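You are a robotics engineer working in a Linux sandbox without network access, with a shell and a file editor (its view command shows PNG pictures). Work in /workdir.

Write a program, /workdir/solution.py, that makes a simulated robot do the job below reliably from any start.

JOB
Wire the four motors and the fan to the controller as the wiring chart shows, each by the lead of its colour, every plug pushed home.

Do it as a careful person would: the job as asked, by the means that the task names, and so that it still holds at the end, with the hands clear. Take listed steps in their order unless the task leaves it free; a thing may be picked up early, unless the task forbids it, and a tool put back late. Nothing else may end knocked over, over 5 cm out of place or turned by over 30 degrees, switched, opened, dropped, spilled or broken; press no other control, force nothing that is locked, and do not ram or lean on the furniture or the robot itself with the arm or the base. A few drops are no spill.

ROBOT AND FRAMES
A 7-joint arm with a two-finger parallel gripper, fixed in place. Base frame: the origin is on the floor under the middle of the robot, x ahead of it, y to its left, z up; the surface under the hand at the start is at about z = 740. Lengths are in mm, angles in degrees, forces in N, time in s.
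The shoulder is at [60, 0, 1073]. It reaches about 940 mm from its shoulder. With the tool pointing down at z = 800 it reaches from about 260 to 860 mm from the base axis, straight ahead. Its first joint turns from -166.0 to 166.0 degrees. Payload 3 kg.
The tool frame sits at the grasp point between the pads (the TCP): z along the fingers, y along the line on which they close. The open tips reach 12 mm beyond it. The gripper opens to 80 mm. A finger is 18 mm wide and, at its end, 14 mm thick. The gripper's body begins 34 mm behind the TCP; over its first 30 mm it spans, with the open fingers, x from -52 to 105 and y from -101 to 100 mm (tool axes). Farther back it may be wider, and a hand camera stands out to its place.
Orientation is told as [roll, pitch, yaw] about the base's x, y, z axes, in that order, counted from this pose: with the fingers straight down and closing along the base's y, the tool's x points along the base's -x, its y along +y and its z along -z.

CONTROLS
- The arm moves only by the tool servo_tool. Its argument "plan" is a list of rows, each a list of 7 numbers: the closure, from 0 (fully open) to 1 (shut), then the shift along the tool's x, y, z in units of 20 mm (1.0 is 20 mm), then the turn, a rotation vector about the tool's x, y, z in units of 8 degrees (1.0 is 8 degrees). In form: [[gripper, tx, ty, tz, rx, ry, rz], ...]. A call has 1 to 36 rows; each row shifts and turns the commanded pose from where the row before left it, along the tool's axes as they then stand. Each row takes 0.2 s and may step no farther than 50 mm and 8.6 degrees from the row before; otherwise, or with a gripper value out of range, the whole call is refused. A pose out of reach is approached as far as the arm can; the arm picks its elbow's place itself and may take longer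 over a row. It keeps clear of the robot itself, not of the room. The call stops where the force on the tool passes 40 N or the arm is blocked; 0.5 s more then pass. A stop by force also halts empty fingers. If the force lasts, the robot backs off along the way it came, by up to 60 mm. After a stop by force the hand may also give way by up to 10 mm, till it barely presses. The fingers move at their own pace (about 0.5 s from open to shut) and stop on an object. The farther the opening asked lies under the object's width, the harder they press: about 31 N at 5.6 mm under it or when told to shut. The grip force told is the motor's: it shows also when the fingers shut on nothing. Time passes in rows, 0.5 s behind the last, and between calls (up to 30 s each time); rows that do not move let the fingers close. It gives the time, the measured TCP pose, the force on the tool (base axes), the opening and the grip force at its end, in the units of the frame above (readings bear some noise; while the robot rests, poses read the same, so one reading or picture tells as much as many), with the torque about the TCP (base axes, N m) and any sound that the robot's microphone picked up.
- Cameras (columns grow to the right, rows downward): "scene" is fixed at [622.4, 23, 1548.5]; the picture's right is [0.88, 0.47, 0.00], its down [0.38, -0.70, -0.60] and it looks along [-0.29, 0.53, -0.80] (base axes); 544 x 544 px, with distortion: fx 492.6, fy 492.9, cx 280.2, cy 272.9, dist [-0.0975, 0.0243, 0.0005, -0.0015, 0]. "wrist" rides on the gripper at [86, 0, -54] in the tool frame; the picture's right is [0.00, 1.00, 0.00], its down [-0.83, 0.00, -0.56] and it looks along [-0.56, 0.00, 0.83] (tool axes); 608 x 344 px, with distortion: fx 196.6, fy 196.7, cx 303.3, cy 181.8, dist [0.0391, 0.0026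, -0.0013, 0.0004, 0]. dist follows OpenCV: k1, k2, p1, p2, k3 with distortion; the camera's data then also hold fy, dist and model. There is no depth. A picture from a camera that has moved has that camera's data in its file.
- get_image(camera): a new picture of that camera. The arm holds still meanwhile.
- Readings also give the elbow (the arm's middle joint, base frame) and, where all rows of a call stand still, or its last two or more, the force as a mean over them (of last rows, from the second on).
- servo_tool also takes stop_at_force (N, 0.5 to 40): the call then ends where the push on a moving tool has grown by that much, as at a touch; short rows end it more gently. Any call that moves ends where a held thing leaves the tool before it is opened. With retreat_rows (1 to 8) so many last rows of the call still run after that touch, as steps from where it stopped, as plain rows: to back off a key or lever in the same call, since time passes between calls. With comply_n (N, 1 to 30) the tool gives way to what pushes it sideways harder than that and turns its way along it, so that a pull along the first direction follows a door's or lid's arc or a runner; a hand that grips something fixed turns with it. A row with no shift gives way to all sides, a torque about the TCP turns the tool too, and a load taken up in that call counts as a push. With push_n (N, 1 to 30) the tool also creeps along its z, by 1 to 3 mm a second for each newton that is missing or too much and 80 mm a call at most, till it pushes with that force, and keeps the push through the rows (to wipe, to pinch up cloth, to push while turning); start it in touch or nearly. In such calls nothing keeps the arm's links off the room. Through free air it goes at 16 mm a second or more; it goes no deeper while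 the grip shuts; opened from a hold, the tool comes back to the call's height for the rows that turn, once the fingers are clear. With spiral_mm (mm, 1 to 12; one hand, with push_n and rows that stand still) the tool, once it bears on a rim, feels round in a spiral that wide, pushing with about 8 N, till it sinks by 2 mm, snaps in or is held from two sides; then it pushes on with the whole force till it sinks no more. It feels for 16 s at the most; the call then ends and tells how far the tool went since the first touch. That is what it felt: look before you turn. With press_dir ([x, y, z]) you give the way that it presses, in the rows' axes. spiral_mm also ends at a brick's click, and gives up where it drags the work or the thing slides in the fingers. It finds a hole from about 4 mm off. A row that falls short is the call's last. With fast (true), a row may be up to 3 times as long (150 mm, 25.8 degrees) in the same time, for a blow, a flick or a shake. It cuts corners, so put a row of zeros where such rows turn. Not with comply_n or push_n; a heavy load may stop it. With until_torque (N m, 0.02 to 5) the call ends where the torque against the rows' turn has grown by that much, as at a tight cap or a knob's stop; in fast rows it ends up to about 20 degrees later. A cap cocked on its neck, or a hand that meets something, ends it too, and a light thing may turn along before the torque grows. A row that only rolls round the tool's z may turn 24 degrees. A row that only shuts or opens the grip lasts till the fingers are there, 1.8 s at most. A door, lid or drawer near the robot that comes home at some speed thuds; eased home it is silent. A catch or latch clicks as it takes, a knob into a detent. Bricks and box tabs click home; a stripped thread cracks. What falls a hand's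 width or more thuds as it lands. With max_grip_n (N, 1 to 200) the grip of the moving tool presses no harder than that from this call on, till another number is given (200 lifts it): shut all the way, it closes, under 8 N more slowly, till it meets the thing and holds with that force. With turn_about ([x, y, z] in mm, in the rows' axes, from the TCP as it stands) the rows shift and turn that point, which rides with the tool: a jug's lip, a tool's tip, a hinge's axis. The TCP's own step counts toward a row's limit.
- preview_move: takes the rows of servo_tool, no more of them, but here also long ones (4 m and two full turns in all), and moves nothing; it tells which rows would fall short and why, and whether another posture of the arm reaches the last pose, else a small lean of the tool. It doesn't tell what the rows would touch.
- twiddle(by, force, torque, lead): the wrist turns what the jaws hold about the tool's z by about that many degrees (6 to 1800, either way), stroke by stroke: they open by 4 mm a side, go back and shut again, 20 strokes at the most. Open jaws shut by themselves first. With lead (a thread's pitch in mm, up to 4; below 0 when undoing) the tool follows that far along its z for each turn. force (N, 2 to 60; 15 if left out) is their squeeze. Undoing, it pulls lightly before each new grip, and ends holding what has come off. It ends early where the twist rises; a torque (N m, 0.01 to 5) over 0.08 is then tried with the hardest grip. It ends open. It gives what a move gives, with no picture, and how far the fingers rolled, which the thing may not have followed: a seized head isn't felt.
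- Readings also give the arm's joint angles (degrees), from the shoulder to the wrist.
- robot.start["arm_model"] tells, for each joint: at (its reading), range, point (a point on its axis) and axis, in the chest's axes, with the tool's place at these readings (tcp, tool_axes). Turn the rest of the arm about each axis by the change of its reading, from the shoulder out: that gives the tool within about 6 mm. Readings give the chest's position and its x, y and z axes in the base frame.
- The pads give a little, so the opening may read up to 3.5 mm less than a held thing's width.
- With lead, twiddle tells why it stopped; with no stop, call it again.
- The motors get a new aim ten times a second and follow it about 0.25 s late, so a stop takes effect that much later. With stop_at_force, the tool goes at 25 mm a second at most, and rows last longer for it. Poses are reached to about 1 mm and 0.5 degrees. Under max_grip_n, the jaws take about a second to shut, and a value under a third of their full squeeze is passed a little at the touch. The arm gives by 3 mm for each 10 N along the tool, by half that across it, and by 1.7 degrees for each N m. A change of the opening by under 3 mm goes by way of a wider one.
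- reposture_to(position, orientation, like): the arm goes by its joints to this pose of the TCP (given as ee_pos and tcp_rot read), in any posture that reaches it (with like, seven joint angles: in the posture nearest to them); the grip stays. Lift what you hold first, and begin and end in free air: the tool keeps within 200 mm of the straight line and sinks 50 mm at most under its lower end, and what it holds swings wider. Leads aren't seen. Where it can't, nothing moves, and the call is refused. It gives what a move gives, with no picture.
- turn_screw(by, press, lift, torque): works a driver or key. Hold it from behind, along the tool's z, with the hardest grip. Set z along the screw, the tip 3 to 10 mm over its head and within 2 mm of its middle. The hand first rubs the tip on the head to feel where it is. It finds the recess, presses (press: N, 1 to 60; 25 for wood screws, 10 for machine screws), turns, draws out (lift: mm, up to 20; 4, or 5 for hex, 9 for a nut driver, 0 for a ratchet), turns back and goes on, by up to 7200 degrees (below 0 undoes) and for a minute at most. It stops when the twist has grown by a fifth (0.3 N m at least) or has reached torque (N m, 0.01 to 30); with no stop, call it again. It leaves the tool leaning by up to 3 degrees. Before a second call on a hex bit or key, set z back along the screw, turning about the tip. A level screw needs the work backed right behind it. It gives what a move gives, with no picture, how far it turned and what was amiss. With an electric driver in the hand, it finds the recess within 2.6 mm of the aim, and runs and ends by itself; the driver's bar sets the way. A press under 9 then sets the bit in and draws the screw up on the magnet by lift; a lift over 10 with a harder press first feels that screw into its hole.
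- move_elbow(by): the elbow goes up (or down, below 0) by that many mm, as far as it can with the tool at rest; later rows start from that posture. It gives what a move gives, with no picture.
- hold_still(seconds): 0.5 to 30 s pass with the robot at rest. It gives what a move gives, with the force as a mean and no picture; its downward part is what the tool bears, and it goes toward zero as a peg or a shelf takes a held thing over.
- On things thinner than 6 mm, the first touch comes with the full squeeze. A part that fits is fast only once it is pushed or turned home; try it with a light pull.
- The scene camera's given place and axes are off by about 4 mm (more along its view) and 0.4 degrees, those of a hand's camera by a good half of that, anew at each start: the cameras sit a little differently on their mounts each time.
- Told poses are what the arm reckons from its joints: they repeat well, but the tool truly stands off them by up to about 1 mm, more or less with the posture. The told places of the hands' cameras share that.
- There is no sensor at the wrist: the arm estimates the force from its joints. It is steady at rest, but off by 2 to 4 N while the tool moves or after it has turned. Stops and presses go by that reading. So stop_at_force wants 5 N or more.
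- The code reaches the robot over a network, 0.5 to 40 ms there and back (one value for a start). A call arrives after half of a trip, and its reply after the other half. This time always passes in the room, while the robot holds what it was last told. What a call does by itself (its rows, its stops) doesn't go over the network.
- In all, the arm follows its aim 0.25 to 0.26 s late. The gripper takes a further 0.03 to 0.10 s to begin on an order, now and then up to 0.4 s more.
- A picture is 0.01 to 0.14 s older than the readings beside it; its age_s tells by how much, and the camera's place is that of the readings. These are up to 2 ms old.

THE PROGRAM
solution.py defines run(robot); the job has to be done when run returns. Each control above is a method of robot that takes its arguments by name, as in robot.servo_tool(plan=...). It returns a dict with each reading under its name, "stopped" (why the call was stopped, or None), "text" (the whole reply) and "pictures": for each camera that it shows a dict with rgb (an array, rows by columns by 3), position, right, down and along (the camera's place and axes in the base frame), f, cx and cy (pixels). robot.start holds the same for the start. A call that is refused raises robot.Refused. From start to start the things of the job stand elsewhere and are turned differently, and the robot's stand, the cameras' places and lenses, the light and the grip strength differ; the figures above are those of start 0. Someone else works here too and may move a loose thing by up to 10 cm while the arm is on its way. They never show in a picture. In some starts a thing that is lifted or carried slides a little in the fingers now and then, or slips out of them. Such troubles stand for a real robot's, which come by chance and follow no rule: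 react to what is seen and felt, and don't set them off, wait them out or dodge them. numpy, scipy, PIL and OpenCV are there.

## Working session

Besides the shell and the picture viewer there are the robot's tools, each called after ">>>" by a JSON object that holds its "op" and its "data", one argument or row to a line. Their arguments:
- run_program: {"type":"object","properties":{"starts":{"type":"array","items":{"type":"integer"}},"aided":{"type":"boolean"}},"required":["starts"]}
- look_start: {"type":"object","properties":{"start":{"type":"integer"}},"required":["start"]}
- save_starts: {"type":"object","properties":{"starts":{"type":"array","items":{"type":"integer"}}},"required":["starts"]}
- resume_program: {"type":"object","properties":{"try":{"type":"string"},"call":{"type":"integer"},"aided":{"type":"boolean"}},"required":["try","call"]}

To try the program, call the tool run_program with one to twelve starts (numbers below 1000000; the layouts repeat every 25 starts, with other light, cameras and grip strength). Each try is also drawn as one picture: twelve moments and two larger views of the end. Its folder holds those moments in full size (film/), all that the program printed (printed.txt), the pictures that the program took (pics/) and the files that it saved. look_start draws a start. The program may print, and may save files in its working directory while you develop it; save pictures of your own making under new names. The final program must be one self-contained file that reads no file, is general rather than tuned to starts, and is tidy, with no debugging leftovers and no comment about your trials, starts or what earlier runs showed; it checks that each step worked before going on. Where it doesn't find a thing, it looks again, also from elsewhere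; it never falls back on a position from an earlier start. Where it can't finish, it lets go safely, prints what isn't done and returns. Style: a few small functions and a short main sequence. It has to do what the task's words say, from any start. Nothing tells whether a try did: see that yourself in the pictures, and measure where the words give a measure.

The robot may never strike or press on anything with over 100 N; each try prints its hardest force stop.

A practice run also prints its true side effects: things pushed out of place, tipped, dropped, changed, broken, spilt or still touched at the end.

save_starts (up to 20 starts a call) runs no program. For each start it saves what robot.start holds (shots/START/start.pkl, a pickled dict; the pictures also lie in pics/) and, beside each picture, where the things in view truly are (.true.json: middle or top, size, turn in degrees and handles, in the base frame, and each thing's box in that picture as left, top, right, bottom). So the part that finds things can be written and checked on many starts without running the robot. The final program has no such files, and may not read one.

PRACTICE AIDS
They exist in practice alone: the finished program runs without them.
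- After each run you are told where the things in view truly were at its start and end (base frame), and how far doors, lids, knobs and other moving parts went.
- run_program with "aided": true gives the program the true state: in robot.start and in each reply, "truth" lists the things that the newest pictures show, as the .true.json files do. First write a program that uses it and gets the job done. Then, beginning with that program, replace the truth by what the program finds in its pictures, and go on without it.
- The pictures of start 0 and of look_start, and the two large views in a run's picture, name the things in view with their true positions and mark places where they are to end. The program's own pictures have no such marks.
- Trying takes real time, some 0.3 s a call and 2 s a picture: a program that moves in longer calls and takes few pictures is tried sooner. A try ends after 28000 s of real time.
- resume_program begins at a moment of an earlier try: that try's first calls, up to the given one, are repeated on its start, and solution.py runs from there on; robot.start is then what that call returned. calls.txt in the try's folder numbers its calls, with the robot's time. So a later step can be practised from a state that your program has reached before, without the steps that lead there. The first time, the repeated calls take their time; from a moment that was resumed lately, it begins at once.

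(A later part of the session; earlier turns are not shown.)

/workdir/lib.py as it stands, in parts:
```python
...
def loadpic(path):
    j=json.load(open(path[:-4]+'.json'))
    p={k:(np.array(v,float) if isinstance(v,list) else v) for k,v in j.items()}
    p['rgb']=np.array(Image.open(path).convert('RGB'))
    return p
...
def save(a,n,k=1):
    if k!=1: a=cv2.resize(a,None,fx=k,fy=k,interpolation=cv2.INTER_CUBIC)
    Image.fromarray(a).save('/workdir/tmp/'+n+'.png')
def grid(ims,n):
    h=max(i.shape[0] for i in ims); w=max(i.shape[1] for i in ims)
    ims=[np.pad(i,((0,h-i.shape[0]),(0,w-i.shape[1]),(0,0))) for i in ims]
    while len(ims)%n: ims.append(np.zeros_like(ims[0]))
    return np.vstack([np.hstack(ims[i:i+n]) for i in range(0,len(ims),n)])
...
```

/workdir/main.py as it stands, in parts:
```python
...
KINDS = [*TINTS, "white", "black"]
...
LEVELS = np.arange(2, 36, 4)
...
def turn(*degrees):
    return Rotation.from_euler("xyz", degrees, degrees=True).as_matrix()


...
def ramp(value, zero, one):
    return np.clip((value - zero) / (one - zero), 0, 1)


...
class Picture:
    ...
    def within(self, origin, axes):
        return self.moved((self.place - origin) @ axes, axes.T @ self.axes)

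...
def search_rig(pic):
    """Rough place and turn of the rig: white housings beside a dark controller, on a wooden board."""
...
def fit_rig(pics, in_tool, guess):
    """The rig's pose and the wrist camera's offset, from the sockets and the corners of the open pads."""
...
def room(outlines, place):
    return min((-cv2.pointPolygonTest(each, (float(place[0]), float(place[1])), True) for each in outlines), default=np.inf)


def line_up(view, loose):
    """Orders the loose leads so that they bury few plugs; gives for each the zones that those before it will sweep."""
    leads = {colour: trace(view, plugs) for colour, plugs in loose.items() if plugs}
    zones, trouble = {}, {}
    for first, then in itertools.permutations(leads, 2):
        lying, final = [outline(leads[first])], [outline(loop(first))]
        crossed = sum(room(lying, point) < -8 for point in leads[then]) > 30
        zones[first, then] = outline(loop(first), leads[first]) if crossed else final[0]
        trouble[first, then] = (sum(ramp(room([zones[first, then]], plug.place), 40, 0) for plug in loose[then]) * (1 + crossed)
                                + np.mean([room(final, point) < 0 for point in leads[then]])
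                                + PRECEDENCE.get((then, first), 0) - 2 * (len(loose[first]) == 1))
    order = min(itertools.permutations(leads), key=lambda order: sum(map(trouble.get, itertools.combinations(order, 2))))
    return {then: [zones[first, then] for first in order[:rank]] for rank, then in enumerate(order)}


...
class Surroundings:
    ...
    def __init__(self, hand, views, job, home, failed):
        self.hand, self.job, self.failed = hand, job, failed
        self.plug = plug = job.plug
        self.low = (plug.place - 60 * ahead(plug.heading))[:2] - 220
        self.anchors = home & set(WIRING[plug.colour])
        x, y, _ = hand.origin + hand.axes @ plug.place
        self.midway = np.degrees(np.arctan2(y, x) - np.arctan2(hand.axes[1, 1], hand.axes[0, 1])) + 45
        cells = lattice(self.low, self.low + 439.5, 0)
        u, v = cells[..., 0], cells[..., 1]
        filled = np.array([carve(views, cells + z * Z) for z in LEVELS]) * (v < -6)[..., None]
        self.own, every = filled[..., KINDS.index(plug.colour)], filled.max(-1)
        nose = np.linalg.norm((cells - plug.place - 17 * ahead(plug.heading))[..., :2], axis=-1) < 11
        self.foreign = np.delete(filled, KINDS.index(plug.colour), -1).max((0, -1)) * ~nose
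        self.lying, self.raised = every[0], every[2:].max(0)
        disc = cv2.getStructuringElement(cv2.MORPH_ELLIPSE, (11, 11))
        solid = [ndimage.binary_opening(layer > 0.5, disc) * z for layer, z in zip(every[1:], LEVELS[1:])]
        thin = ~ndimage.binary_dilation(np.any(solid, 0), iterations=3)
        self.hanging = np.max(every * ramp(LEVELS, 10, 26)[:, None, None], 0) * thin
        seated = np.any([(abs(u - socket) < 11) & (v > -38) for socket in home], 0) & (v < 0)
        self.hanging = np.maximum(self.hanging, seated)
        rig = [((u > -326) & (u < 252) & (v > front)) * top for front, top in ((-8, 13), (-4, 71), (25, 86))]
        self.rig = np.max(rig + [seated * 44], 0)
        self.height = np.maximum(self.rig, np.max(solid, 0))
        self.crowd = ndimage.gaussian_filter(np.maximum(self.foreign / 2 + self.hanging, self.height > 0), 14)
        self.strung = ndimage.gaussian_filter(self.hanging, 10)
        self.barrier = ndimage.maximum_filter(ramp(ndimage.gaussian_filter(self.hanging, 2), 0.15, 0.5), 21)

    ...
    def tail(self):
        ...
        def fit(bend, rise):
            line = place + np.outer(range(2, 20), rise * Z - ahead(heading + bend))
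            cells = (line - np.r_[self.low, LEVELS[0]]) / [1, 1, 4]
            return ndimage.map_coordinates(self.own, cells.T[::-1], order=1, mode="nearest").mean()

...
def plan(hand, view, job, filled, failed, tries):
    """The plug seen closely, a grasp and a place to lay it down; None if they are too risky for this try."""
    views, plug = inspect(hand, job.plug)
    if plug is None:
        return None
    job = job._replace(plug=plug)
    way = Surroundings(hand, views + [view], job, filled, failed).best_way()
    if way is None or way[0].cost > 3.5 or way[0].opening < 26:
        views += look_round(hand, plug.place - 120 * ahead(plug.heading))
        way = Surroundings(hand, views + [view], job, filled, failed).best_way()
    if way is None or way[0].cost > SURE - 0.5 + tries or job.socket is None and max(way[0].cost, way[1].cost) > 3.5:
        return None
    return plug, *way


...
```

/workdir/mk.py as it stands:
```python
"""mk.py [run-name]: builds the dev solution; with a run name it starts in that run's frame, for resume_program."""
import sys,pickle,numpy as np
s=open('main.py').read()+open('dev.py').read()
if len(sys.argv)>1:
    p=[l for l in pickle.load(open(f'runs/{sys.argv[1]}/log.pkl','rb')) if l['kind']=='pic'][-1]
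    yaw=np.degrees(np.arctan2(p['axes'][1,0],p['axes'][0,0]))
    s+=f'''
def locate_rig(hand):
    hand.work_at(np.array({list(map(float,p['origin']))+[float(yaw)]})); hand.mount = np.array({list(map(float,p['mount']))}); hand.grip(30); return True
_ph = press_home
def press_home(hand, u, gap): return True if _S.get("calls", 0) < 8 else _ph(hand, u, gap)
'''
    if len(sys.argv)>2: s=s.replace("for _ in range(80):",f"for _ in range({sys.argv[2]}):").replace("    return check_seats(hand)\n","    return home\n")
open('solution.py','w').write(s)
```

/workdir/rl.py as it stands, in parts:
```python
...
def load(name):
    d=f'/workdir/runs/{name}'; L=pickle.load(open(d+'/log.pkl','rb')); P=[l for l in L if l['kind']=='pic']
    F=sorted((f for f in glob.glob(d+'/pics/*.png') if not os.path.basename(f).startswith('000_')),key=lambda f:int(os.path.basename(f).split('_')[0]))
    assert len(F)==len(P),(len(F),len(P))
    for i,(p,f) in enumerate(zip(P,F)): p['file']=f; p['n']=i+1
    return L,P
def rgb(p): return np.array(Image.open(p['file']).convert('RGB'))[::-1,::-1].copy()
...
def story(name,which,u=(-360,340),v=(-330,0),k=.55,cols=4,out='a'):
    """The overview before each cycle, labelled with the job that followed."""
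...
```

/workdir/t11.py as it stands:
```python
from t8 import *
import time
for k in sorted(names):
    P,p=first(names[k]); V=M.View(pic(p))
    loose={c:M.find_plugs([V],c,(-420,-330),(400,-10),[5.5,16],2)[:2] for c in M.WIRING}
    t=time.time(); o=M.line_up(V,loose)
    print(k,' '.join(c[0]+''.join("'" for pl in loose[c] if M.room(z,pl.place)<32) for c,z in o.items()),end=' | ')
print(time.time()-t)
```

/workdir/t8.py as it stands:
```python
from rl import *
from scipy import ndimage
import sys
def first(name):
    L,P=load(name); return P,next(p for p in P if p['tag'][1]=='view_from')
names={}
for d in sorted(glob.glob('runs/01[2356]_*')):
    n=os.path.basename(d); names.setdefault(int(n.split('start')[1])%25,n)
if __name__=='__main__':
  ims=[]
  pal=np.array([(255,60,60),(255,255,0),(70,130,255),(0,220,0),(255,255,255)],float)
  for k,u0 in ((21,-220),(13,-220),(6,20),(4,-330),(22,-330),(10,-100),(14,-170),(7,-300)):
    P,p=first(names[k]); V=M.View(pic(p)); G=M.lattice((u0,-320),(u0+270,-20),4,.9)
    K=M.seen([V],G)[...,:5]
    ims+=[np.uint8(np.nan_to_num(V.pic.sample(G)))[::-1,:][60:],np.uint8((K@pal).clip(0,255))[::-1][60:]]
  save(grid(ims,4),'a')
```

View /workdir/tmp/a.png

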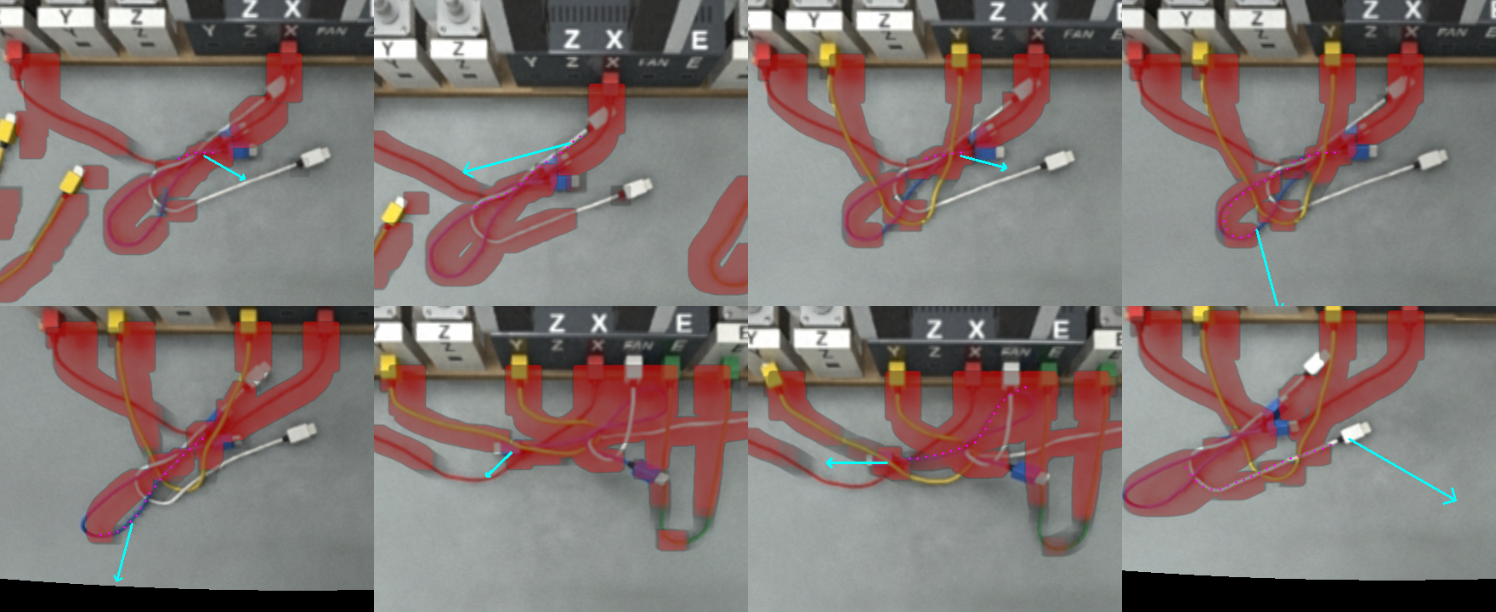

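```bash
cd /workdir && python - <<'E'
s=open('main.py').read()
s=s.replace('''        self.own, every = filled[..., KINDS.index(plug.colour)], filled.max(-1)
''','''        own, every = filled[..., KINDS.index(plug.colour)], filled.max(-1)
        others = np.delete(filled, KINDS.index(plug.colour), -1).max(-1)
        self.trail = np.maximum(own, 0.35 * others)
''').replace("np.delete(filled, KINDS.index(plug.colour), -1).max((0, -1)) * ~nose","others.max(0) * ~nose").replace("map_coordinates(self.own,","map_coordinates(self.trail,")
s=s.replace('''        self.hanging = np.max(every * ramp(LEVELS, 10, 26)[:, None, None], 0) * thin
''','''        fragile = np.maximum(others, own * (0.6 if self.anchors else 0.1))
        self.hanging = np.max(fragile * ramp(LEVELS, 10, 26)[:, None, None], 0) * thin
''')
s=s.replace('''        trouble[first, then] = (sum(ramp(room([zones[first, then]], plug.place), 40, 0) for plug in loose[then]) * (1 + crossed)
                                + np.mean([room(final, point) < 0 for point in leads[then]])
''','''        buried, swept = (sum(ramp(room(zone, plug.place), 40, 0) for plug in loose[then]) for zone in (final, [zones[first, then]]))
        trouble[first, then] = (buried + crossed * (buried + swept) / 2 + 2 * np.mean([room(final, point) < 0 for point in leads[then]])
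''')
open('main.py','w').write(s)
E
python t11.py; python t12.py 016_start146:{10,12,22,28,29,41,53,30}
```

```text
0 r y' b' w g' | 1 r b'' y'' w g' | 2 r y'' b w g'' | 3 r y b'' w g' | 4 r y'' b' w g'' | 5 r b'' y' w g'' | 6 r y b'' w g'' | 7 r y'' b'' g w'' | 8 r b'' y' w g'' | 9 r b'' y w g' | 10 r b'' y w g' | 11 r y' b'' g w | 12 r y'' b'' w g' | 13 r y b'' w g'' | 14 r y'' b' w g' | 15 w r b'' y' g' | 16 r y'' b' w' g' | 17 r y b'' g w'' | 18 r b'' y'' w g' | 19 r y b'' w g' | 20 r b'' y g w'' | 21 w r b'' y' g' | 22 r b'' y' w g' | 23 r y'' b'' w g'' | 24 r b'' y'' w g'' | 0.19531655311584473
10 b>None 3 ('G4.1', array([-168. , -208. ,   12.4]), 22, 'spot1.1', array([-182.2, -261.2,   14.4])) t 3.4 2.5
12 w>None 3 ('G9.4', array([-43. , -59.3,  14. ]), 14, 'spot6.1', array([-168.6,  -93. ,   16. ])) t 3.4 2.4
22 b>-149 6 ('G9.4', array([-113.6, -106.5,   12.4]), 14, 'spot7.6', array([-168.6, -106.5,   14.4])) t 5.3 0.8
28 b>-149 6 ('G3.3', array([-174.3, -195.4,   12.4]), 22, 'spot1.3', array([-148.4, -292. ,   14.4])) t 5.3 2.5
29 b>-149 6 ('G3.2', array([-215.6, -219.5,   12.4]), 14, 'spot1.9', array([-341.2, -292. ,   14.4])) t 5.0 2.2
41 b>-149 6 ('G9.7', array([-94.7, -92. ,  15.9]), 37, 'spot2.0', array([ -94.7, -222. ,   14.4])) t 4.4 0.2
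53 b>-149 6 ('G7.0', array([-98.1, -97.6,  16. ]), 37, 'spot7.7', array([-151.2, -111.8,   16.2])) t 4.0 0.8
30 w>None 3 ('G0.6', array([ -66.7, -140.2,   15.1]), 26, 'spot1.6', array([  58.9, -212.7,   15.3])) t 2.6 0.2
```

View /workdir/tmp/a.png

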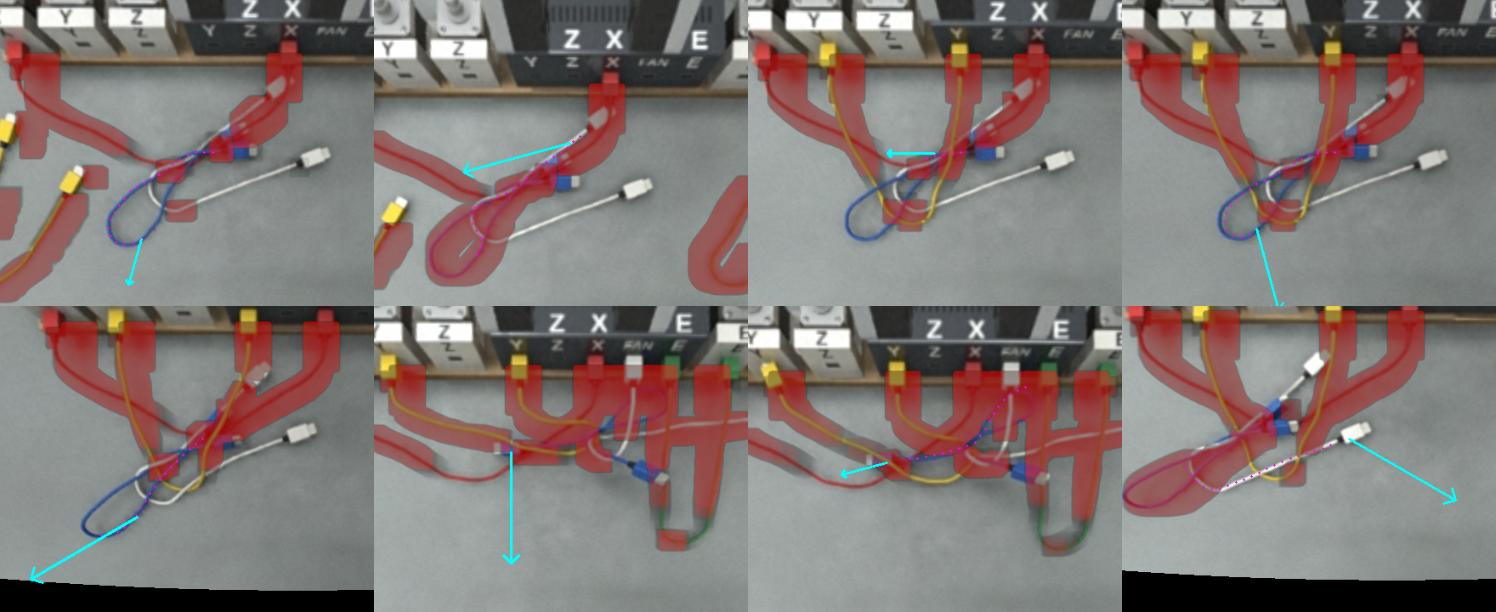

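```bash
cd /workdir && sed -i 's/job.socket is None and max(way\[0\].cost, way\[1\].cost) > 3.5/job.socket is None and way[1].cost > 3.5/' main.py && python mk.py
```

```text
(no output)
```

>>> {"op": "run_program", "data": {
  "starts": [171,163,181,196,188,206,157,160,164,167],
  "aided": true
}}

```text
start 171: the program ran to its end; ended at 924 s after 614 calls; force stops 0; side effects: none; picture: runs/018_start171/film.png
truly, at the start (base frame, mm): red lead middle [392.0, 509.0, 744.0]; red plug middle [396.0, 622.0, 745.0], turned -13.0 degrees; red plug middle [442.0, 606.0, 745.0], turned -13.0 degrees; yellow lead middle [215.0, 663.0, 743.0]; yellow plug middle [303.0, 732.0, 745.0], turned -64.0 degrees; yellow plug middle [324.0, 689.0, 745.0], turned -64.0 degrees; blue lead middle [377.0, 466.0, 749.0]; blue plug middle [461.0, 541.0, 747.0], turned -60.0 degrees; blue plug middle [483.0, 495.0, 746.0], turned -67.0 degrees; green lead middle [608.0, 324.0, 743.0]; green plug middle [711.0, 368.0, 745.0], turned -79.0 degrees; green plug middle [720.0, 320.0, 745.0], turned -79.0 degrees; white lead middle [440.0, 484.0, 745.0]; white plug middle [540.0, 541.0, 745.0], turned -71.0 degrees; white plug middle [548.0, 492.0, 746.0], turned -72.0 degrees
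truly, at the end (base frame, mm): red lead middle [448.0, 600.0, 758.0]; red plug middle [381.0, 756.0, 776.0], turned -45.0 degrees; red plug middle [583.0, 554.0, 776.0], turned -45.0 degrees; yellow lead middle [404.0, 586.0, 758.0]; yellow plug middle [429.0, 708.0, 776.0], turned -45.0 degrees; yellow plug middle [526.0, 611.0, 776.0], turned -45.0 degrees; blue lead middle [451.0, 550.0, 761.0]; blue plug middle [554.0, 583.0, 776.0], turned -45.0 degrees; blue plug middle [477.0, 659.0, 776.0], turned -45.0 degrees; green lead middle [587.0, 402.0, 759.0]; green plug middle [683.0, 453.0, 776.0], turned -45.0 degrees; green plug middle [639.0, 497.0, 775.0], turned -45.0 degrees; white lead middle [589.0, 430.0, 758.0]; white plug middle [611.0, 526.0, 776.0], turned -45.0 degrees; white plug middle [731.0, 406.0, 776.0], turned -45.0 degrees; wiring chart middle [744.0, 728.0, 873.0], turned -47.0 degrees
..y'.W..W..Rb'b'b'!g'g'..g'RYYbbBBGgG[10] cpu 255

start 163: the program ran to its end; ended at 613 s after 391 calls; force stops 0; side effects: none; picture: runs/018_start163/film.png
truly, at the start (base frame, mm): red lead middle [338.0, 508.0, 745.0]; red plug middle [388.0, 606.0, 745.0], turned -42.0 degrees; red plug middle [422.0, 581.0, 746.0], turned -34.0 degrees; yellow lead middle [214.0, 588.0, 743.0]; yellow plug middle [302.0, 657.0, 745.0], turned -64.0 degrees; yellow plug middle [323.0, 614.0, 745.0], turned -64.0 degrees; blue lead middle [357.0, 489.0, 744.0]; blue plug middle [461.0, 525.0, 745.0], turned -81.0 degrees; blue plug middle [470.0, 483.0, 745.0], turned -83.0 degrees; green lead middle [599.0, 286.0, 743.0]; green plug middle [666.0, 376.0, 745.0], turned -49.0 degrees; green plug middle [697.0, 339.0, 745.0], turned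 -49.0 degrees; white lead middle [497.0, 338.0, 743.0]; white plug middle [523.0, 446.0, 745.0], turned -26.0 degrees; white plug middle [566.0, 425.0, 745.0], turned -26.0 degrees
truly, at the end (base frame, mm): red lead middle [430.0, 609.0, 760.0]; red plug middle [381.0, 756.0, 776.0], turned -45.0 degrees; red plug middle [582.0, 554.0, 776.0], turned -45.0 degrees; yellow lead middle [397.0, 601.0, 758.0]; yellow plug middle [429.0, 707.0, 776.0], turned -45.0 degrees; yellow plug middle [526.0, 611.0, 776.0], turned -45.0 degrees; blue lead middle [437.0, 568.0, 757.0]; blue plug middle [477.0, 659.0, 776.0], turned -45.0 degrees; blue plug middle [554.0, 582.0, 776.0], turned -45.0 degrees; green lead middle [583.0, 401.0, 760.0]; green plug middle [639.0, 498.0, 776.0], turned -45.0 degrees; green plug middle [683.0, 454.0, 776.0], turned -45.0 degrees; white lead middle [599.0, 395.0, 759.0]; white plug middle [611.0, 526.0, 776.0], turned -45.0 degrees; white plug middle [731.0, 406.0, 776.0], turned -45.0 degrees; wiring chart middle [643.0, 815.0, 873.0], turned -45.0 degrees
b'b'b'w'w'g'g'RRYYBBWg'..WGG[10] cpu 102

start 181: the program ran to its end; ended at 925 s after 643 calls; force stops 0; side effects: none; picture: runs/018_start181/film.png
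truly, at the start (base frame, mm): red lead middle [187.0, 562.0, 743.0]; red plug middle [244.0, 658.0, 745.0], turned -43.0 degrees; red plug middle [279.0, 626.0, 745.0], turned -43.0 degrees; yellow lead middle [14.0, 536.0, 743.0]; yellow plug middle [69.0, 634.0, 745.0], turned -42.0 degrees; yellow plug middle [105.0, 602.0, 745.0], turned -42.0 degrees; blue lead middle [236.0, 501.0, 743.0]; blue plug middle [321.0, 574.0, 745.0], turned -62.0 degrees; blue plug middle [343.0, 532.0, 745.0], turned -62.0 degrees; green lead middle [430.0, 315.0, 744.0]; green plug middle [503.0, 401.0, 746.0], turned -48.0 degrees; green plug middle [529.0, 364.0, 745.0], turned -55.0 degrees; white lead middle [389.0, 334.0, 745.0]; white plug middle [318.0, 429.0, 745.0], turned 20.0 degrees; white plug middle [437.0, 450.0, 745.0], turned -14.0 degrees; bed carriage middle [569.0, 152.0, 768.0], turned -45.0 degrees
truly, at the end (base frame, mm): red lead middle [217.0, 602.0, 759.0]; red plug middle [168.0, 756.0, 776.0], turned -45.0 degrees; red plug middle [370.0, 554.0, 776.0], turned -45.0 degrees; yellow lead middle [192.0, 585.0, 759.0]; yellow plug middle [217.0, 707.0, 776.0], turned -45.0 degrees; yellow plug middle [314.0, 611.0, 776.0], turned -45.0 degrees; blue lead middle [227.0, 547.0, 760.0]; blue plug middle [265.0, 660.0, 776.0], turned -45.0 degrees; blue plug middle [342.0, 582.0, 776.0], turned -45.0 degrees; green lead middle [391.0, 386.0, 761.0]; green plug middle [427.0, 497.0, 776.0], turned -45.0 degrees; green plug middle [471.0, 454.0, 776.0], turned -45.0 degrees; white lead middle [386.0, 274.0, 757.0]; white plug middle [519.0, 405.0, 776.0], turned -45.0 degrees; wiring chart middle [479.0, 770.0, 873.0], turned -58.0 degrees
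Not done: the white lead is not plugged in at both ends.
b'b'g'g'.R..R.Y.Y.B.bB.Wg'..w?w?w?w?gGG[9][9][9] cpu 166

start 196: the program ran to its end; ended at 1066 s after 909 calls; force stops 0; side effects: none; picture: runs/018_start196/film.png
truly, at the start (base frame, mm): red lead middle [392.0, 509.0, 744.0]; red plug middle [396.0, 622.0, 745.0], turned -13.0 degrees; red plug middle [442.0, 606.0, 745.0], turned -13.0 degrees; yellow lead middle [215.0, 663.0, 743.0]; yellow plug middle [303.0, 732.0, 745.0], turned -64.0 degrees; yellow plug middle [324.0, 689.0, 745.0], turned -64.0 degrees; blue lead middle [377.0, 466.0, 749.0]; blue plug middle [461.0, 541.0, 747.0], turned -60.0 degrees; blue plug middle [483.0, 495.0, 746.0], turned -67.0 degrees; green lead middle [608.0, 324.0, 743.0]; green plug middle [711.0, 368.0, 745.0], turned -79.0 degrees; green plug middle [720.0, 320.0, 745.0], turned -79.0 degrees; white lead middle [440.0, 484.0, 745.0]; white plug middle [540.0, 541.0, 745.0], turned -71.0 degrees; white plug middle [548.0, 492.0, 746.0], turned -72.0 degrees
truly, at the end (base frame, mm): red lead middle [442.0, 597.0, 759.0]; red plug middle [381.0, 756.0, 776.0], turned -45.0 degrees; red plug middle [582.0, 554.0, 776.0], turned -45.0 degrees; yellow lead middle [421.0, 577.0, 758.0]; yellow plug middle [429.0, 707.0, 776.0], turned -45.0 degrees; yellow plug middle [526.0, 610.0, 776.0], turned -45.0 degrees; blue lead middle [472.0, 547.0, 762.0]; blue plug middle [578.0, 510.0, 757.0], turned 158.0 degrees; blue plug middle [477.0, 659.0, 776.0], turned -45.0 degrees; green lead middle [584.0, 401.0, 759.0]; green plug middle [639.0, 497.0, 776.0], turned -45.0 degrees; green plug middle [683.0, 453.0, 776.0], turned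 -45.0 degrees; white lead middle [585.0, 444.0, 763.0]; white plug middle [611.0, 526.0, 776.0], turned -45.0 degrees; white plug middle [731.0, 405.0, 775.0], turned -45.0 degrees; wiring chart middle [744.0, 728.0, 873.0], turned -47.0 degrees
Not done: the blue lead is not plugged in at both ends.
..y'g'g'W..W..R..Rb'Yb'b'Yb?Bb?b?b?gGGb?b?b?b?b?b?b?b?b?b?b?b?b?b?b?b?b?b?b?b?b?b?b?b?b?b?b?b?b?b?b?b?b?b?b?b?b?b?b?b?b?b?b?b?b?b?b?b?b?b?b?b?[9] cpu 209

start 188: the program ran to its end; ended at 43 s after 32 calls; force stops 0; side effects: none; picture: runs/018_start188/film.png
truly, at the start (base frame, mm): red lead middle [338.0, 508.0, 745.0]; red plug middle [388.0, 606.0, 745.0], turned -42.0 degrees; red plug middle [422.0, 581.0, 746.0], turned -34.0 degrees; yellow lead middle [214.0, 588.0, 743.0]; yellow plug middle [302.0, 657.0, 745.0], turned -64.0 degrees; yellow plug middle [323.0, 614.0, 745.0], turned -64.0 degrees; blue lead middle [357.0, 489.0, 744.0]; blue plug middle [461.0, 525.0, 745.0], turned -81.0 degrees; blue plug middle [470.0, 483.0, 745.0], turned -83.0 degrees; green lead middle [599.0, 286.0, 743.0]; green plug middle [666.0, 376.0, 745.0], turned -49.0 degrees; green plug middle [697.0, 339.0, 745.0], turned -49.0 degrees; white lead middle [497.0, 338.0, 743.0]; white plug middle [523.0, 446.0, 745.0], turned -26.0 degrees; white plug middle [566.0, 425.0, 745.0], turned -26.0 degrees
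truly, at the end (base frame, mm): red lead middle [338.0, 508.0, 745.0]; red plug middle [388.0, 606.0, 745.0], turned -42.0 degrees; red plug middle [422.0, 581.0, 746.0], turned -34.0 degrees; yellow lead middle [214.0, 588.0, 743.0]; yellow plug middle [302.0, 657.0, 745.0], turned -64.0 degrees; yellow plug middle [323.0, 614.0, 745.0], turned -64.0 degrees; blue lead middle [357.0, 489.0, 744.0]; blue plug middle [461.0, 525.0, 745.0], turned -81.0 degrees; blue plug middle [470.0, 483.0, 745.0], turned -83.0 degrees; green lead middle [599.0, 286.0, 743.0]; green plug middle [666.0, 376.0, 745.0], turned -49.0 degrees; green plug middle [697.0, 339.0, 745.0], turned -49.0 degrees; white lead middle [497.0, 338.0, 743.0]; white plug middle [523.0, 446.0, 745.0], turned -26.0 degrees; white plug middle [566.0, 425.0, 745.0], turned -26.0 degrees; white comb middle [209.0, 824.0, 748.0], turned -40.0 degrees
Not done: the rig was not found, so nothing is wired.
 cpu 9

start 206: the program ran to its end; ended at 643 s after 423 calls; force stops 1, the hardest at 40 N; side effects: none; picture: runs/018_start206/film.png
truly, at the start (base frame, mm): red lead middle [187.0, 562.0, 743.0]; red plug middle [244.0, 658.0, 745.0], turned -43.0 degrees; red plug middle [279.0, 626.0, 745.0], turned -43.0 degrees; yellow lead middle [14.0, 536.0, 743.0]; yellow plug middle [69.0, 634.0, 745.0], turned -42.0 degrees; yellow plug middle [105.0, 602.0, 745.0], turned -42.0 degrees; blue lead middle [236.0, 501.0, 743.0]; blue plug middle [321.0, 574.0, 745.0], turned -62.0 degrees; blue plug middle [343.0, 532.0, 745.0], turned -62.0 degrees; green lead middle [430.0, 315.0, 744.0]; green plug middle [503.0, 401.0, 746.0], turned -48.0 degrees; green plug middle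 [529.0, 364.0, 745.0], turned -55.0 degrees; white lead middle [389.0, 334.0, 745.0]; white plug middle [318.0, 429.0, 745.0], turned 20.0 degrees; white plug middle [437.0, 450.0, 745.0], turned -14.0 degrees; bed carriage middle [569.0, 152.0, 768.0], turned -45.0 degrees
truly, at the end (base frame, mm): red lead middle [217.0, 602.0, 759.0]; red plug middle [169.0, 756.0, 776.0], turned -45.0 degrees; red plug middle [370.0, 554.0, 776.0], turned -45.0 degrees; yellow lead middle [192.0, 585.0, 759.0]; yellow plug middle [217.0, 707.0, 776.0], turned -45.0 degrees; yellow plug middle [314.0, 611.0, 776.0], turned -45.0 degrees; blue lead middle [228.0, 546.0, 760.0]; blue plug middle [265.0, 659.0, 776.0], turned -45.0 degrees; blue plug middle [342.0, 582.0, 776.0], turned -45.0 degrees; green lead middle [369.0, 403.0, 759.0]; green plug middle [427.0, 497.0, 776.0], turned -45.0 degrees; green plug middle [471.0, 453.0, 776.0], turned -45.0 degrees; white lead middle [387.0, 394.0, 760.0]; white plug middle [399.0, 526.0, 775.0], turned -45.0 degrees; white plug middle [519.0, 405.0, 776.0], turned -45.0 degrees; wiring chart middle [479.0, 770.0, 873.0], turned -58.0 degrees
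b'b'g'g'.Ry'..R.Y.Y.B.B.Wg'g'WGG[10] cpu 120

start 157: the program ran to its end; ended at 628 s after 411 calls; force stops 0; side effects: none; picture: runs/018_start157/film.png
truly, at the start (base frame, mm): red lead middle [221.0, 572.0, 744.0]; red plug middle [210.0, 687.0, 746.0], turned -5.0 degrees; red plug middle [274.0, 671.0, 745.0], turned -15.0 degrees; yellow lead middle [211.0, 671.0, 743.0]; yellow plug middle [252.0, 776.0, 745.0], turned -33.0 degrees; yellow plug middle [291.0, 748.0, 745.0], turned -32.0 degrees; blue lead middle [352.0, 498.0, 743.0]; blue plug middle [375.0, 607.0, 745.0], turned -24.0 degrees; blue plug middle [419.0, 587.0, 745.0], turned -24.0 degrees; green lead middle [446.0, 359.0, 743.0]; green plug middle [509.0, 444.0, 745.0], turned -56.0 degrees; green plug middle [553.0, 412.0, 745.0], turned -55.0 degrees; white lead middle [337.0, 418.0, 744.0]; white plug middle [364.0, 527.0, 746.0], turned -27.0 degrees; white plug middle [409.0, 505.0, 745.0], turned -27.0 degrees
truly, at the end (base frame, mm): red lead middle [287.0, 672.0, 764.0]; red plug middle [239.0, 826.0, 776.0], turned -45.0 degrees; red plug middle [441.0, 625.0, 776.0], turned -45.0 degrees; yellow lead middle [264.0, 656.0, 758.0]; yellow plug middle [288.0, 778.0, 776.0], turned -45.0 degrees; yellow plug middle [384.0, 681.0, 776.0], turned -45.0 degrees; blue lead middle [299.0, 616.0, 760.0]; blue plug middle [336.0, 730.0, 776.0], turned -45.0 degrees; blue plug middle [413.0, 653.0, 776.0], turned -45.0 degrees; green lead middle [442.0, 471.0, 760.0]; green plug middle [498.0, 568.0, 776.0], turned -45.0 degrees; green plug middle [541.0, 524.0, 776.0], turned -45.0 degrees; white lead middle [458.0, 465.0, 760.0]; white plug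 middle [469.0, 596.0, 776.0], turned -45.0 degrees; white plug middle [590.0, 476.0, 776.0], turned -45.0 degrees; wiring chart middle [569.0, 800.0, 873.0], turned -37.0 degrees
.y'b'b'w'w'w'R..w'g'g'RYYBBWWGG[10] cpu 106

start 160: the program ran to its end; ended at 525 s after 344 calls; force stops 0; side effects: none; picture: runs/018_start160/film.png
truly, at the start (base frame, mm): red lead middle [231.0, 466.0, 743.0]; red plug middle [293.0, 559.0, 745.0], turned -46.0 degrees; red plug middle [326.0, 524.0, 745.0], turned -46.0 degrees; yellow lead middle [97.0, 579.0, 743.0]; yellow plug middle [174.0, 660.0, 745.0], turned -56.0 degrees; yellow plug middle [201.0, 620.0, 745.0], turned -56.0 degrees; blue lead middle [374.0, 423.0, 745.0]; blue plug middle [391.0, 532.0, 745.0], turned -23.0 degrees; blue plug middle [438.0, 516.0, 746.0], turned -23.0 degrees; green lead middle [444.0, 219.0, 743.0]; green plug middle [509.0, 311.0, 745.0], turned -48.0 degrees; green plug middle [541.0, 275.0, 745.0], turned -48.0 degrees; white lead middle [386.0, 405.0, 744.0]; white plug middle [492.0, 448.0, 745.0], turned -80.0 degrees; white plug middle [496.0, 394.0, 746.0], turned -82.0 degrees; bed carriage middle [675.0, 117.0, 768.0], turned -45.0 degrees
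truly, at the end (base frame, mm): red lead middle [322.0, 567.0, 758.0]; red plug middle [274.0, 720.0, 775.0], turned -45.0 degrees; red plug middle [476.0, 519.0, 776.0], turned -45.0 degrees; yellow lead middle [298.0, 550.0, 758.0]; yellow plug middle [323.0, 672.0, 776.0], turned -45.0 degrees; yellow plug middle [419.0, 575.0, 776.0], turned -45.0 degrees; blue lead middle [370.0, 494.0, 761.0]; blue plug middle [371.0, 624.0, 776.0], turned -45.0 degrees; blue plug middle [448.0, 547.0, 776.0], turned -45.0 degrees; green lead middle [480.0, 363.0, 759.0]; green plug middle [533.0, 462.0, 776.0], turned -45.0 degrees; green plug middle [577.0, 418.0, 776.0], turned -45.0 degrees; white lead middle [479.0, 388.0, 761.0]; white plug middle [504.0, 491.0, 776.0], turned -45.0 degrees; white plug middle [625.0, 370.0, 776.0], turned -45.0 degrees; wiring chart middle [604.0, 685.0, 873.0], turned -48.0 degrees
b'b'b'g'Ry'.y'RYYBBWWGG[10] cpu 84

start 164: the program ran to its end; ended at 758 s after 484 calls; force stops 0; side effects: none; picture: runs/018_start164/film.png
truly, at the start (base frame, mm): red lead middle [295.0, 527.0, 743.0]; red plug middle [311.0, 635.0, 745.0], turned -18.0 degrees; red plug middle [343.0, 626.0, 745.0], turned -14.0 degrees; yellow lead middle [173.0, 645.0, 743.0]; yellow plug middle [205.0, 752.0, 745.0], turned -29.0 degrees; yellow plug middle [247.0, 729.0, 745.0], turned -29.0 degrees; blue lead middle [344.0, 397.0, 744.0]; blue plug middle [322.0, 501.0, 747.0], turned -5.0 degrees; blue plug middle [406.0, 504.0, 746.0], turned -23.0 degrees; green lead middle [546.0, 248.0, 743.0]; green plug middle [543.0, 360.0, 745.0], turned -11.0 degrees; green plug middle [590.0, 351.0, 745.0], turned -11.0 degrees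; white lead middle [358.0, 428.0, 744.0]; white plug middle [460.0, 485.0, 745.0], turned -75.0 degrees; white plug middle [468.0, 422.0, 746.0], turned -75.0 degrees; orange pulley middle [-49.0, 707.0, 748.0], turned -45.0 degrees
truly, at the end (base frame, mm): red lead middle [288.0, 602.0, 760.0]; red plug middle [239.0, 756.0, 776.0], turned -45.0 degrees; red plug middle [441.0, 554.0, 776.0], turned -45.0 degrees; yellow lead middle [262.0, 586.0, 759.0]; yellow plug middle [288.0, 707.0, 776.0], turned -45.0 degrees; yellow plug middle [385.0, 610.0, 776.0], turned -45.0 degrees; blue lead middle [305.0, 541.0, 760.0]; blue plug middle [336.0, 659.0, 776.0], turned -45.0 degrees; blue plug middle [413.0, 582.0, 776.0], turned -45.0 degrees; green lead middle [442.0, 400.0, 760.0]; green plug middle [498.0, 497.0, 776.0], turned -45.0 degrees; green plug middle [541.0, 454.0, 776.0], turned -45.0 degrees; white lead middle [458.0, 395.0, 759.0]; white plug middle [469.0, 526.0, 776.0], turned -45.0 degrees; white plug middle [590.0, 405.0, 776.0], turned -45.0 degrees; wiring chart middle [503.0, 807.0, 873.0], turned -41.0 degrees
y'y'b'g'r.Rb'.b'.R.Y.Yw'BbBwWWGG[10] cpu 163

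start 167: the program ran to its end; ended at 600 s after 414 calls; force stops 0; side effects: none; picture: runs/018_start167/film.png
truly, at the start (base frame, mm): red lead middle [249.0, 557.0, 743.0]; red plug middle [262.0, 667.0, 745.0], turned -19.0 degrees; red plug middle [307.0, 652.0, 745.0], turned -19.0 degrees; yellow lead middle [53.0, 746.0, 743.0]; yellow plug middle [155.0, 793.0, 745.0], turned -77.0 degrees; yellow plug middle [165.0, 746.0, 745.0], turned -77.0 degrees; blue lead middle [353.0, 513.0, 743.0]; blue plug middle [388.0, 619.0, 745.0], turned -35.0 degrees; blue plug middle [428.0, 591.0, 745.0], turned -35.0 degrees; green lead middle [447.0, 412.0, 743.0]; green plug middle [522.0, 495.0, 745.0], turned -54.0 degrees; green plug middle [550.0, 456.0, 745.0], turned -54.0 degrees; white lead middle [322.0, 447.0, 743.0]; white plug middle [386.0, 539.0, 745.0], turned -47.0 degrees; white plug middle [419.0, 504.0, 745.0], turned -47.0 degrees
truly, at the end (base frame, mm): red lead middle [287.0, 673.0, 759.0]; red plug middle [239.0, 826.0, 776.0], turned -45.0 degrees; red plug middle [441.0, 625.0, 776.0], turned -45.0 degrees; yellow lead middle [262.0, 656.0, 759.0]; yellow plug middle [287.0, 778.0, 776.0], turned -45.0 degrees; yellow plug middle [384.0, 681.0, 776.0], turned -45.0 degrees; blue lead middle [304.0, 614.0, 760.0]; blue plug middle [336.0, 730.0, 776.0], turned -45.0 degrees; blue plug middle [412.0, 653.0, 777.0], turned -45.0 degrees; green lead middle [443.0, 471.0, 759.0]; green plug middle [497.0, 568.0, 776.0], turned -45.0 degrees; green plug middle [541.0, 524.0, 776.0], turned -45.0 degrees; white lead middle [457.0, 465.0, 763.0]; white plug middle [469.0, 597.0, 776.0], turned -45.0 degrees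; white plug middle [589.0, 476.0, 776.0], turned -45.0 degrees; wiring chart middle [544.0, 855.0, 873.0], turned -39.0 degrees
b'b'..R...R..Y..Y..B..Bw'w'GGWW[10] cpu 130
```

```bash
cd /workdir && cat > t13.py <<'E'
from rl import *
import sys
name=sys.argv[1]
L,P=load(name); print([(p['n'],p['camera']) for p in P][:16])
for p in P:
    if p['camera']=='scene': print(M.search_rig(M.Picture(loadpic(p['file']))))
w=[p for p in P if p['camera']=='wrist'][:4]
pics=[M.Picture(loadpic(p['file'])) for p in w]
r=w[-1]['reading']; it=pics[-1].within(r['ee_pos'],M.turn(*r['tcp_rot'])@M.DOWN); it.rgb=np.max([q.rgb for q in pics],0)
guess=M.search_rig(M.Picture(loadpic(P[0]['file'])))[1]
s0=M.spot
def sp(*a):
    r=s0(*a); print('%.2f'%r[1],end=' '); return r
M.spot=sp
print(M.fit_rig(pics,it,guess))
save(grid([rgb(w[0]),rgb(w[3]),np.uint8(it.rgb)[::-1,::-1],np.array(Image.open(P[0]['file']).convert('RGB'))[60:404]],2),'a')
E
python t13.py 018_start188
```

```text
[(1, 'scene'), (2, 'wrist'), (3, 'wrist'), (4, 'wrist'), (5, 'wrist'), (6, 'scene'), (7, 'wrist'), (8, 'wrist'), (9, 'wrist'), (10, 'wrist'), (11, 'scene'), (12, 'wrist'), (13, 'wrist'), (14, 'wrist'), (15, 'wrist')]
(np.float32(0.27761984), array([608.1, 540.2, 740. , 315. ]))
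(np.float32(0.2796095), array([608.1, 540.2, 740. , 315. ]))
(np.float32(0.2783523), array([608.1, 540.2, 740. , 315. ]))
0.66 0.52 0.63 0.48 0.57 0.57 0.57 0.64 0.72 0.98 0.99 0.48 0.48 0.54 0.32 0.49 0.38 0.56 0.54 0.44 0.98 0.99 0.15 0.37 0.43 0.23 0.18 0.26 0.25 0.44 0.38 0.98 0.99 None
```

View /workdir/tmp/a.png

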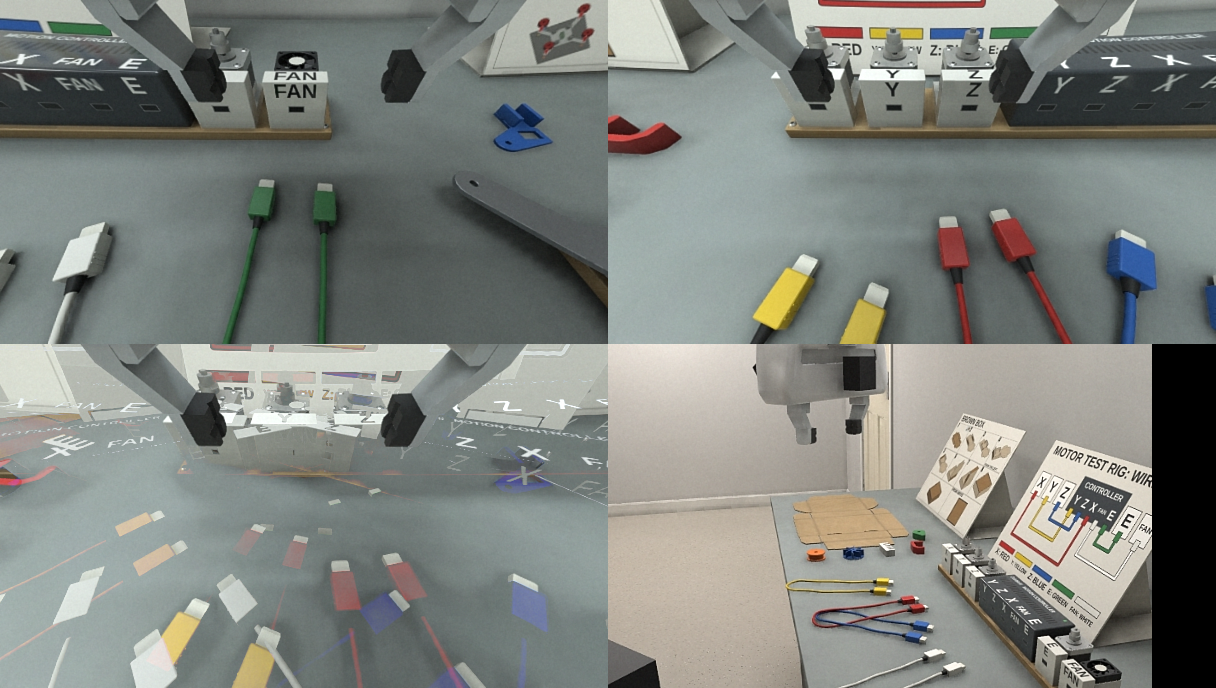

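```bash
cd /workdir && cat > t14.py <<'E'
from rl import *
out=[]
for d in sorted(glob.glob('runs/01[2-9]_*')):
    n=os.path.basename(d)
    try: L,P=load(n)
    except Exception as e: continue
    if P[0]['camera']!='scene': continue
    g=P[1]['origin']; t=P[-1]['origin']; A=P[-1]['axes']
    yaw=np.degrees(np.arctan2(P[1]['axes'][1,0],P[1]['axes'][0,0]))
    out.append('%s:%.0f,%.0f,%.0f'%(n[9:],*((g-t)@A)[:2],yaw+45))
print(' '.join(out))
E
python t14.py; ls shots | wc -l; sed -n 1,200p runs/018_start181/steps.txt | tail -14 | cut -c1-190; python -c "
from rl import *
L=[l for l in open('runs/018_start181/steps.txt') if l.startswith('c') and not l.startswith('check')]
idx=[i for i,l in enumerate(L) if 'skip' not in l or i==len(L)-4]
story('018_start181',[0,2,3,5]+idx[-6:]+[len(L)-5,len(L)-4],u=(-300,420),k=.52,cols=4)"
```

```text
112:-6,4,-0 113:12,18,-0 115:2,-7,-0 116:6,7,-0 117:9,3,-0 118:-6,-4,-0 119:-3,-2,-0 121:-9,6,-0 122:-5,-3,-0 123:4,3,-0 131:-6,7,-0 132:-11,4,-2 124:4,7,-0 129:2,1,-0 138:4,17,-0 142:7,20,-0 146:-4,10,-0 156:-10,-1,-0 163:-4,2,-0 171:-9,6,-0 181:-6,15,-0 157:-2,2,-2 160:-4,-4,-0 163:-4,1,-0 164:3,-3,-0 167:10,2,-0 171:-8,6,-0 181:-6,16,-0 188:0,0,-0 196:-8,9,-0 206:4,12,-0
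30
c281 p92 g>None 259,-91,6 h-20 s0.86 err -0,-0,-0/2 t85/15 G3.2(k2 l6 o14) L101 spot3.4 G2.8(k-4 l6 o14) L110 take 2.6 dz0.3 down 293,-272,14 --
c295 p99 g>None 304,-139,6 h10 s0.80 err 0,1,1/-3 G3.3(k14 l6 o14) L70 spot7.8 G2.7(k14 l6 o22) L70 spot7.8 --skip
c309 p106 g>None 287,-144,6 h10 s0.81 err -1,1,-0/1 t89/12 G3.2(k-8 l6 o14) L60 spot5.3 G2.8(k-8 l6 o22) L70 spot5.3 --skip
c317 p110 w>40 lost 286,-128,6 --skip
c331 p117 w>40 MISS0 lost 286,-128,6 --skip
c339 p121 w>40 lost 286,-130,6 --skip
c347 p125 w>40 lost 286,-128,6 --skip
c368 p132 g>80 287,-145,6 h10 s0.80 err -1,-0,-0/1 t89/12 G3.6(k2 l6 o14) L61 spot6.0 G2.7(k-8 l6 o22) L70 spot5.3 STOP(touch@290,-215,16) take 0.0 dz4.4 down 166,-288,14 --
c389 p139 g>80 MISS0 287,-144,6 h0 s0.78 err 1,1,-0/-5 t89/11 G3.5(k-40 l22 o37) spot5.9 take 15.2 dz0.6 push(snap 80,-22,47) OK
c410 p146 g>142 MISS1 318,-126,6 h-70 s0.89 err 1,0,1/4 G0.1(k0 l6 o31) take 15.2 dz-0.4 push(snap 142,-16,43) OK
check MISS1 seat40=None
check MISS1 seat40=None
check MISS1 seat40=None
```

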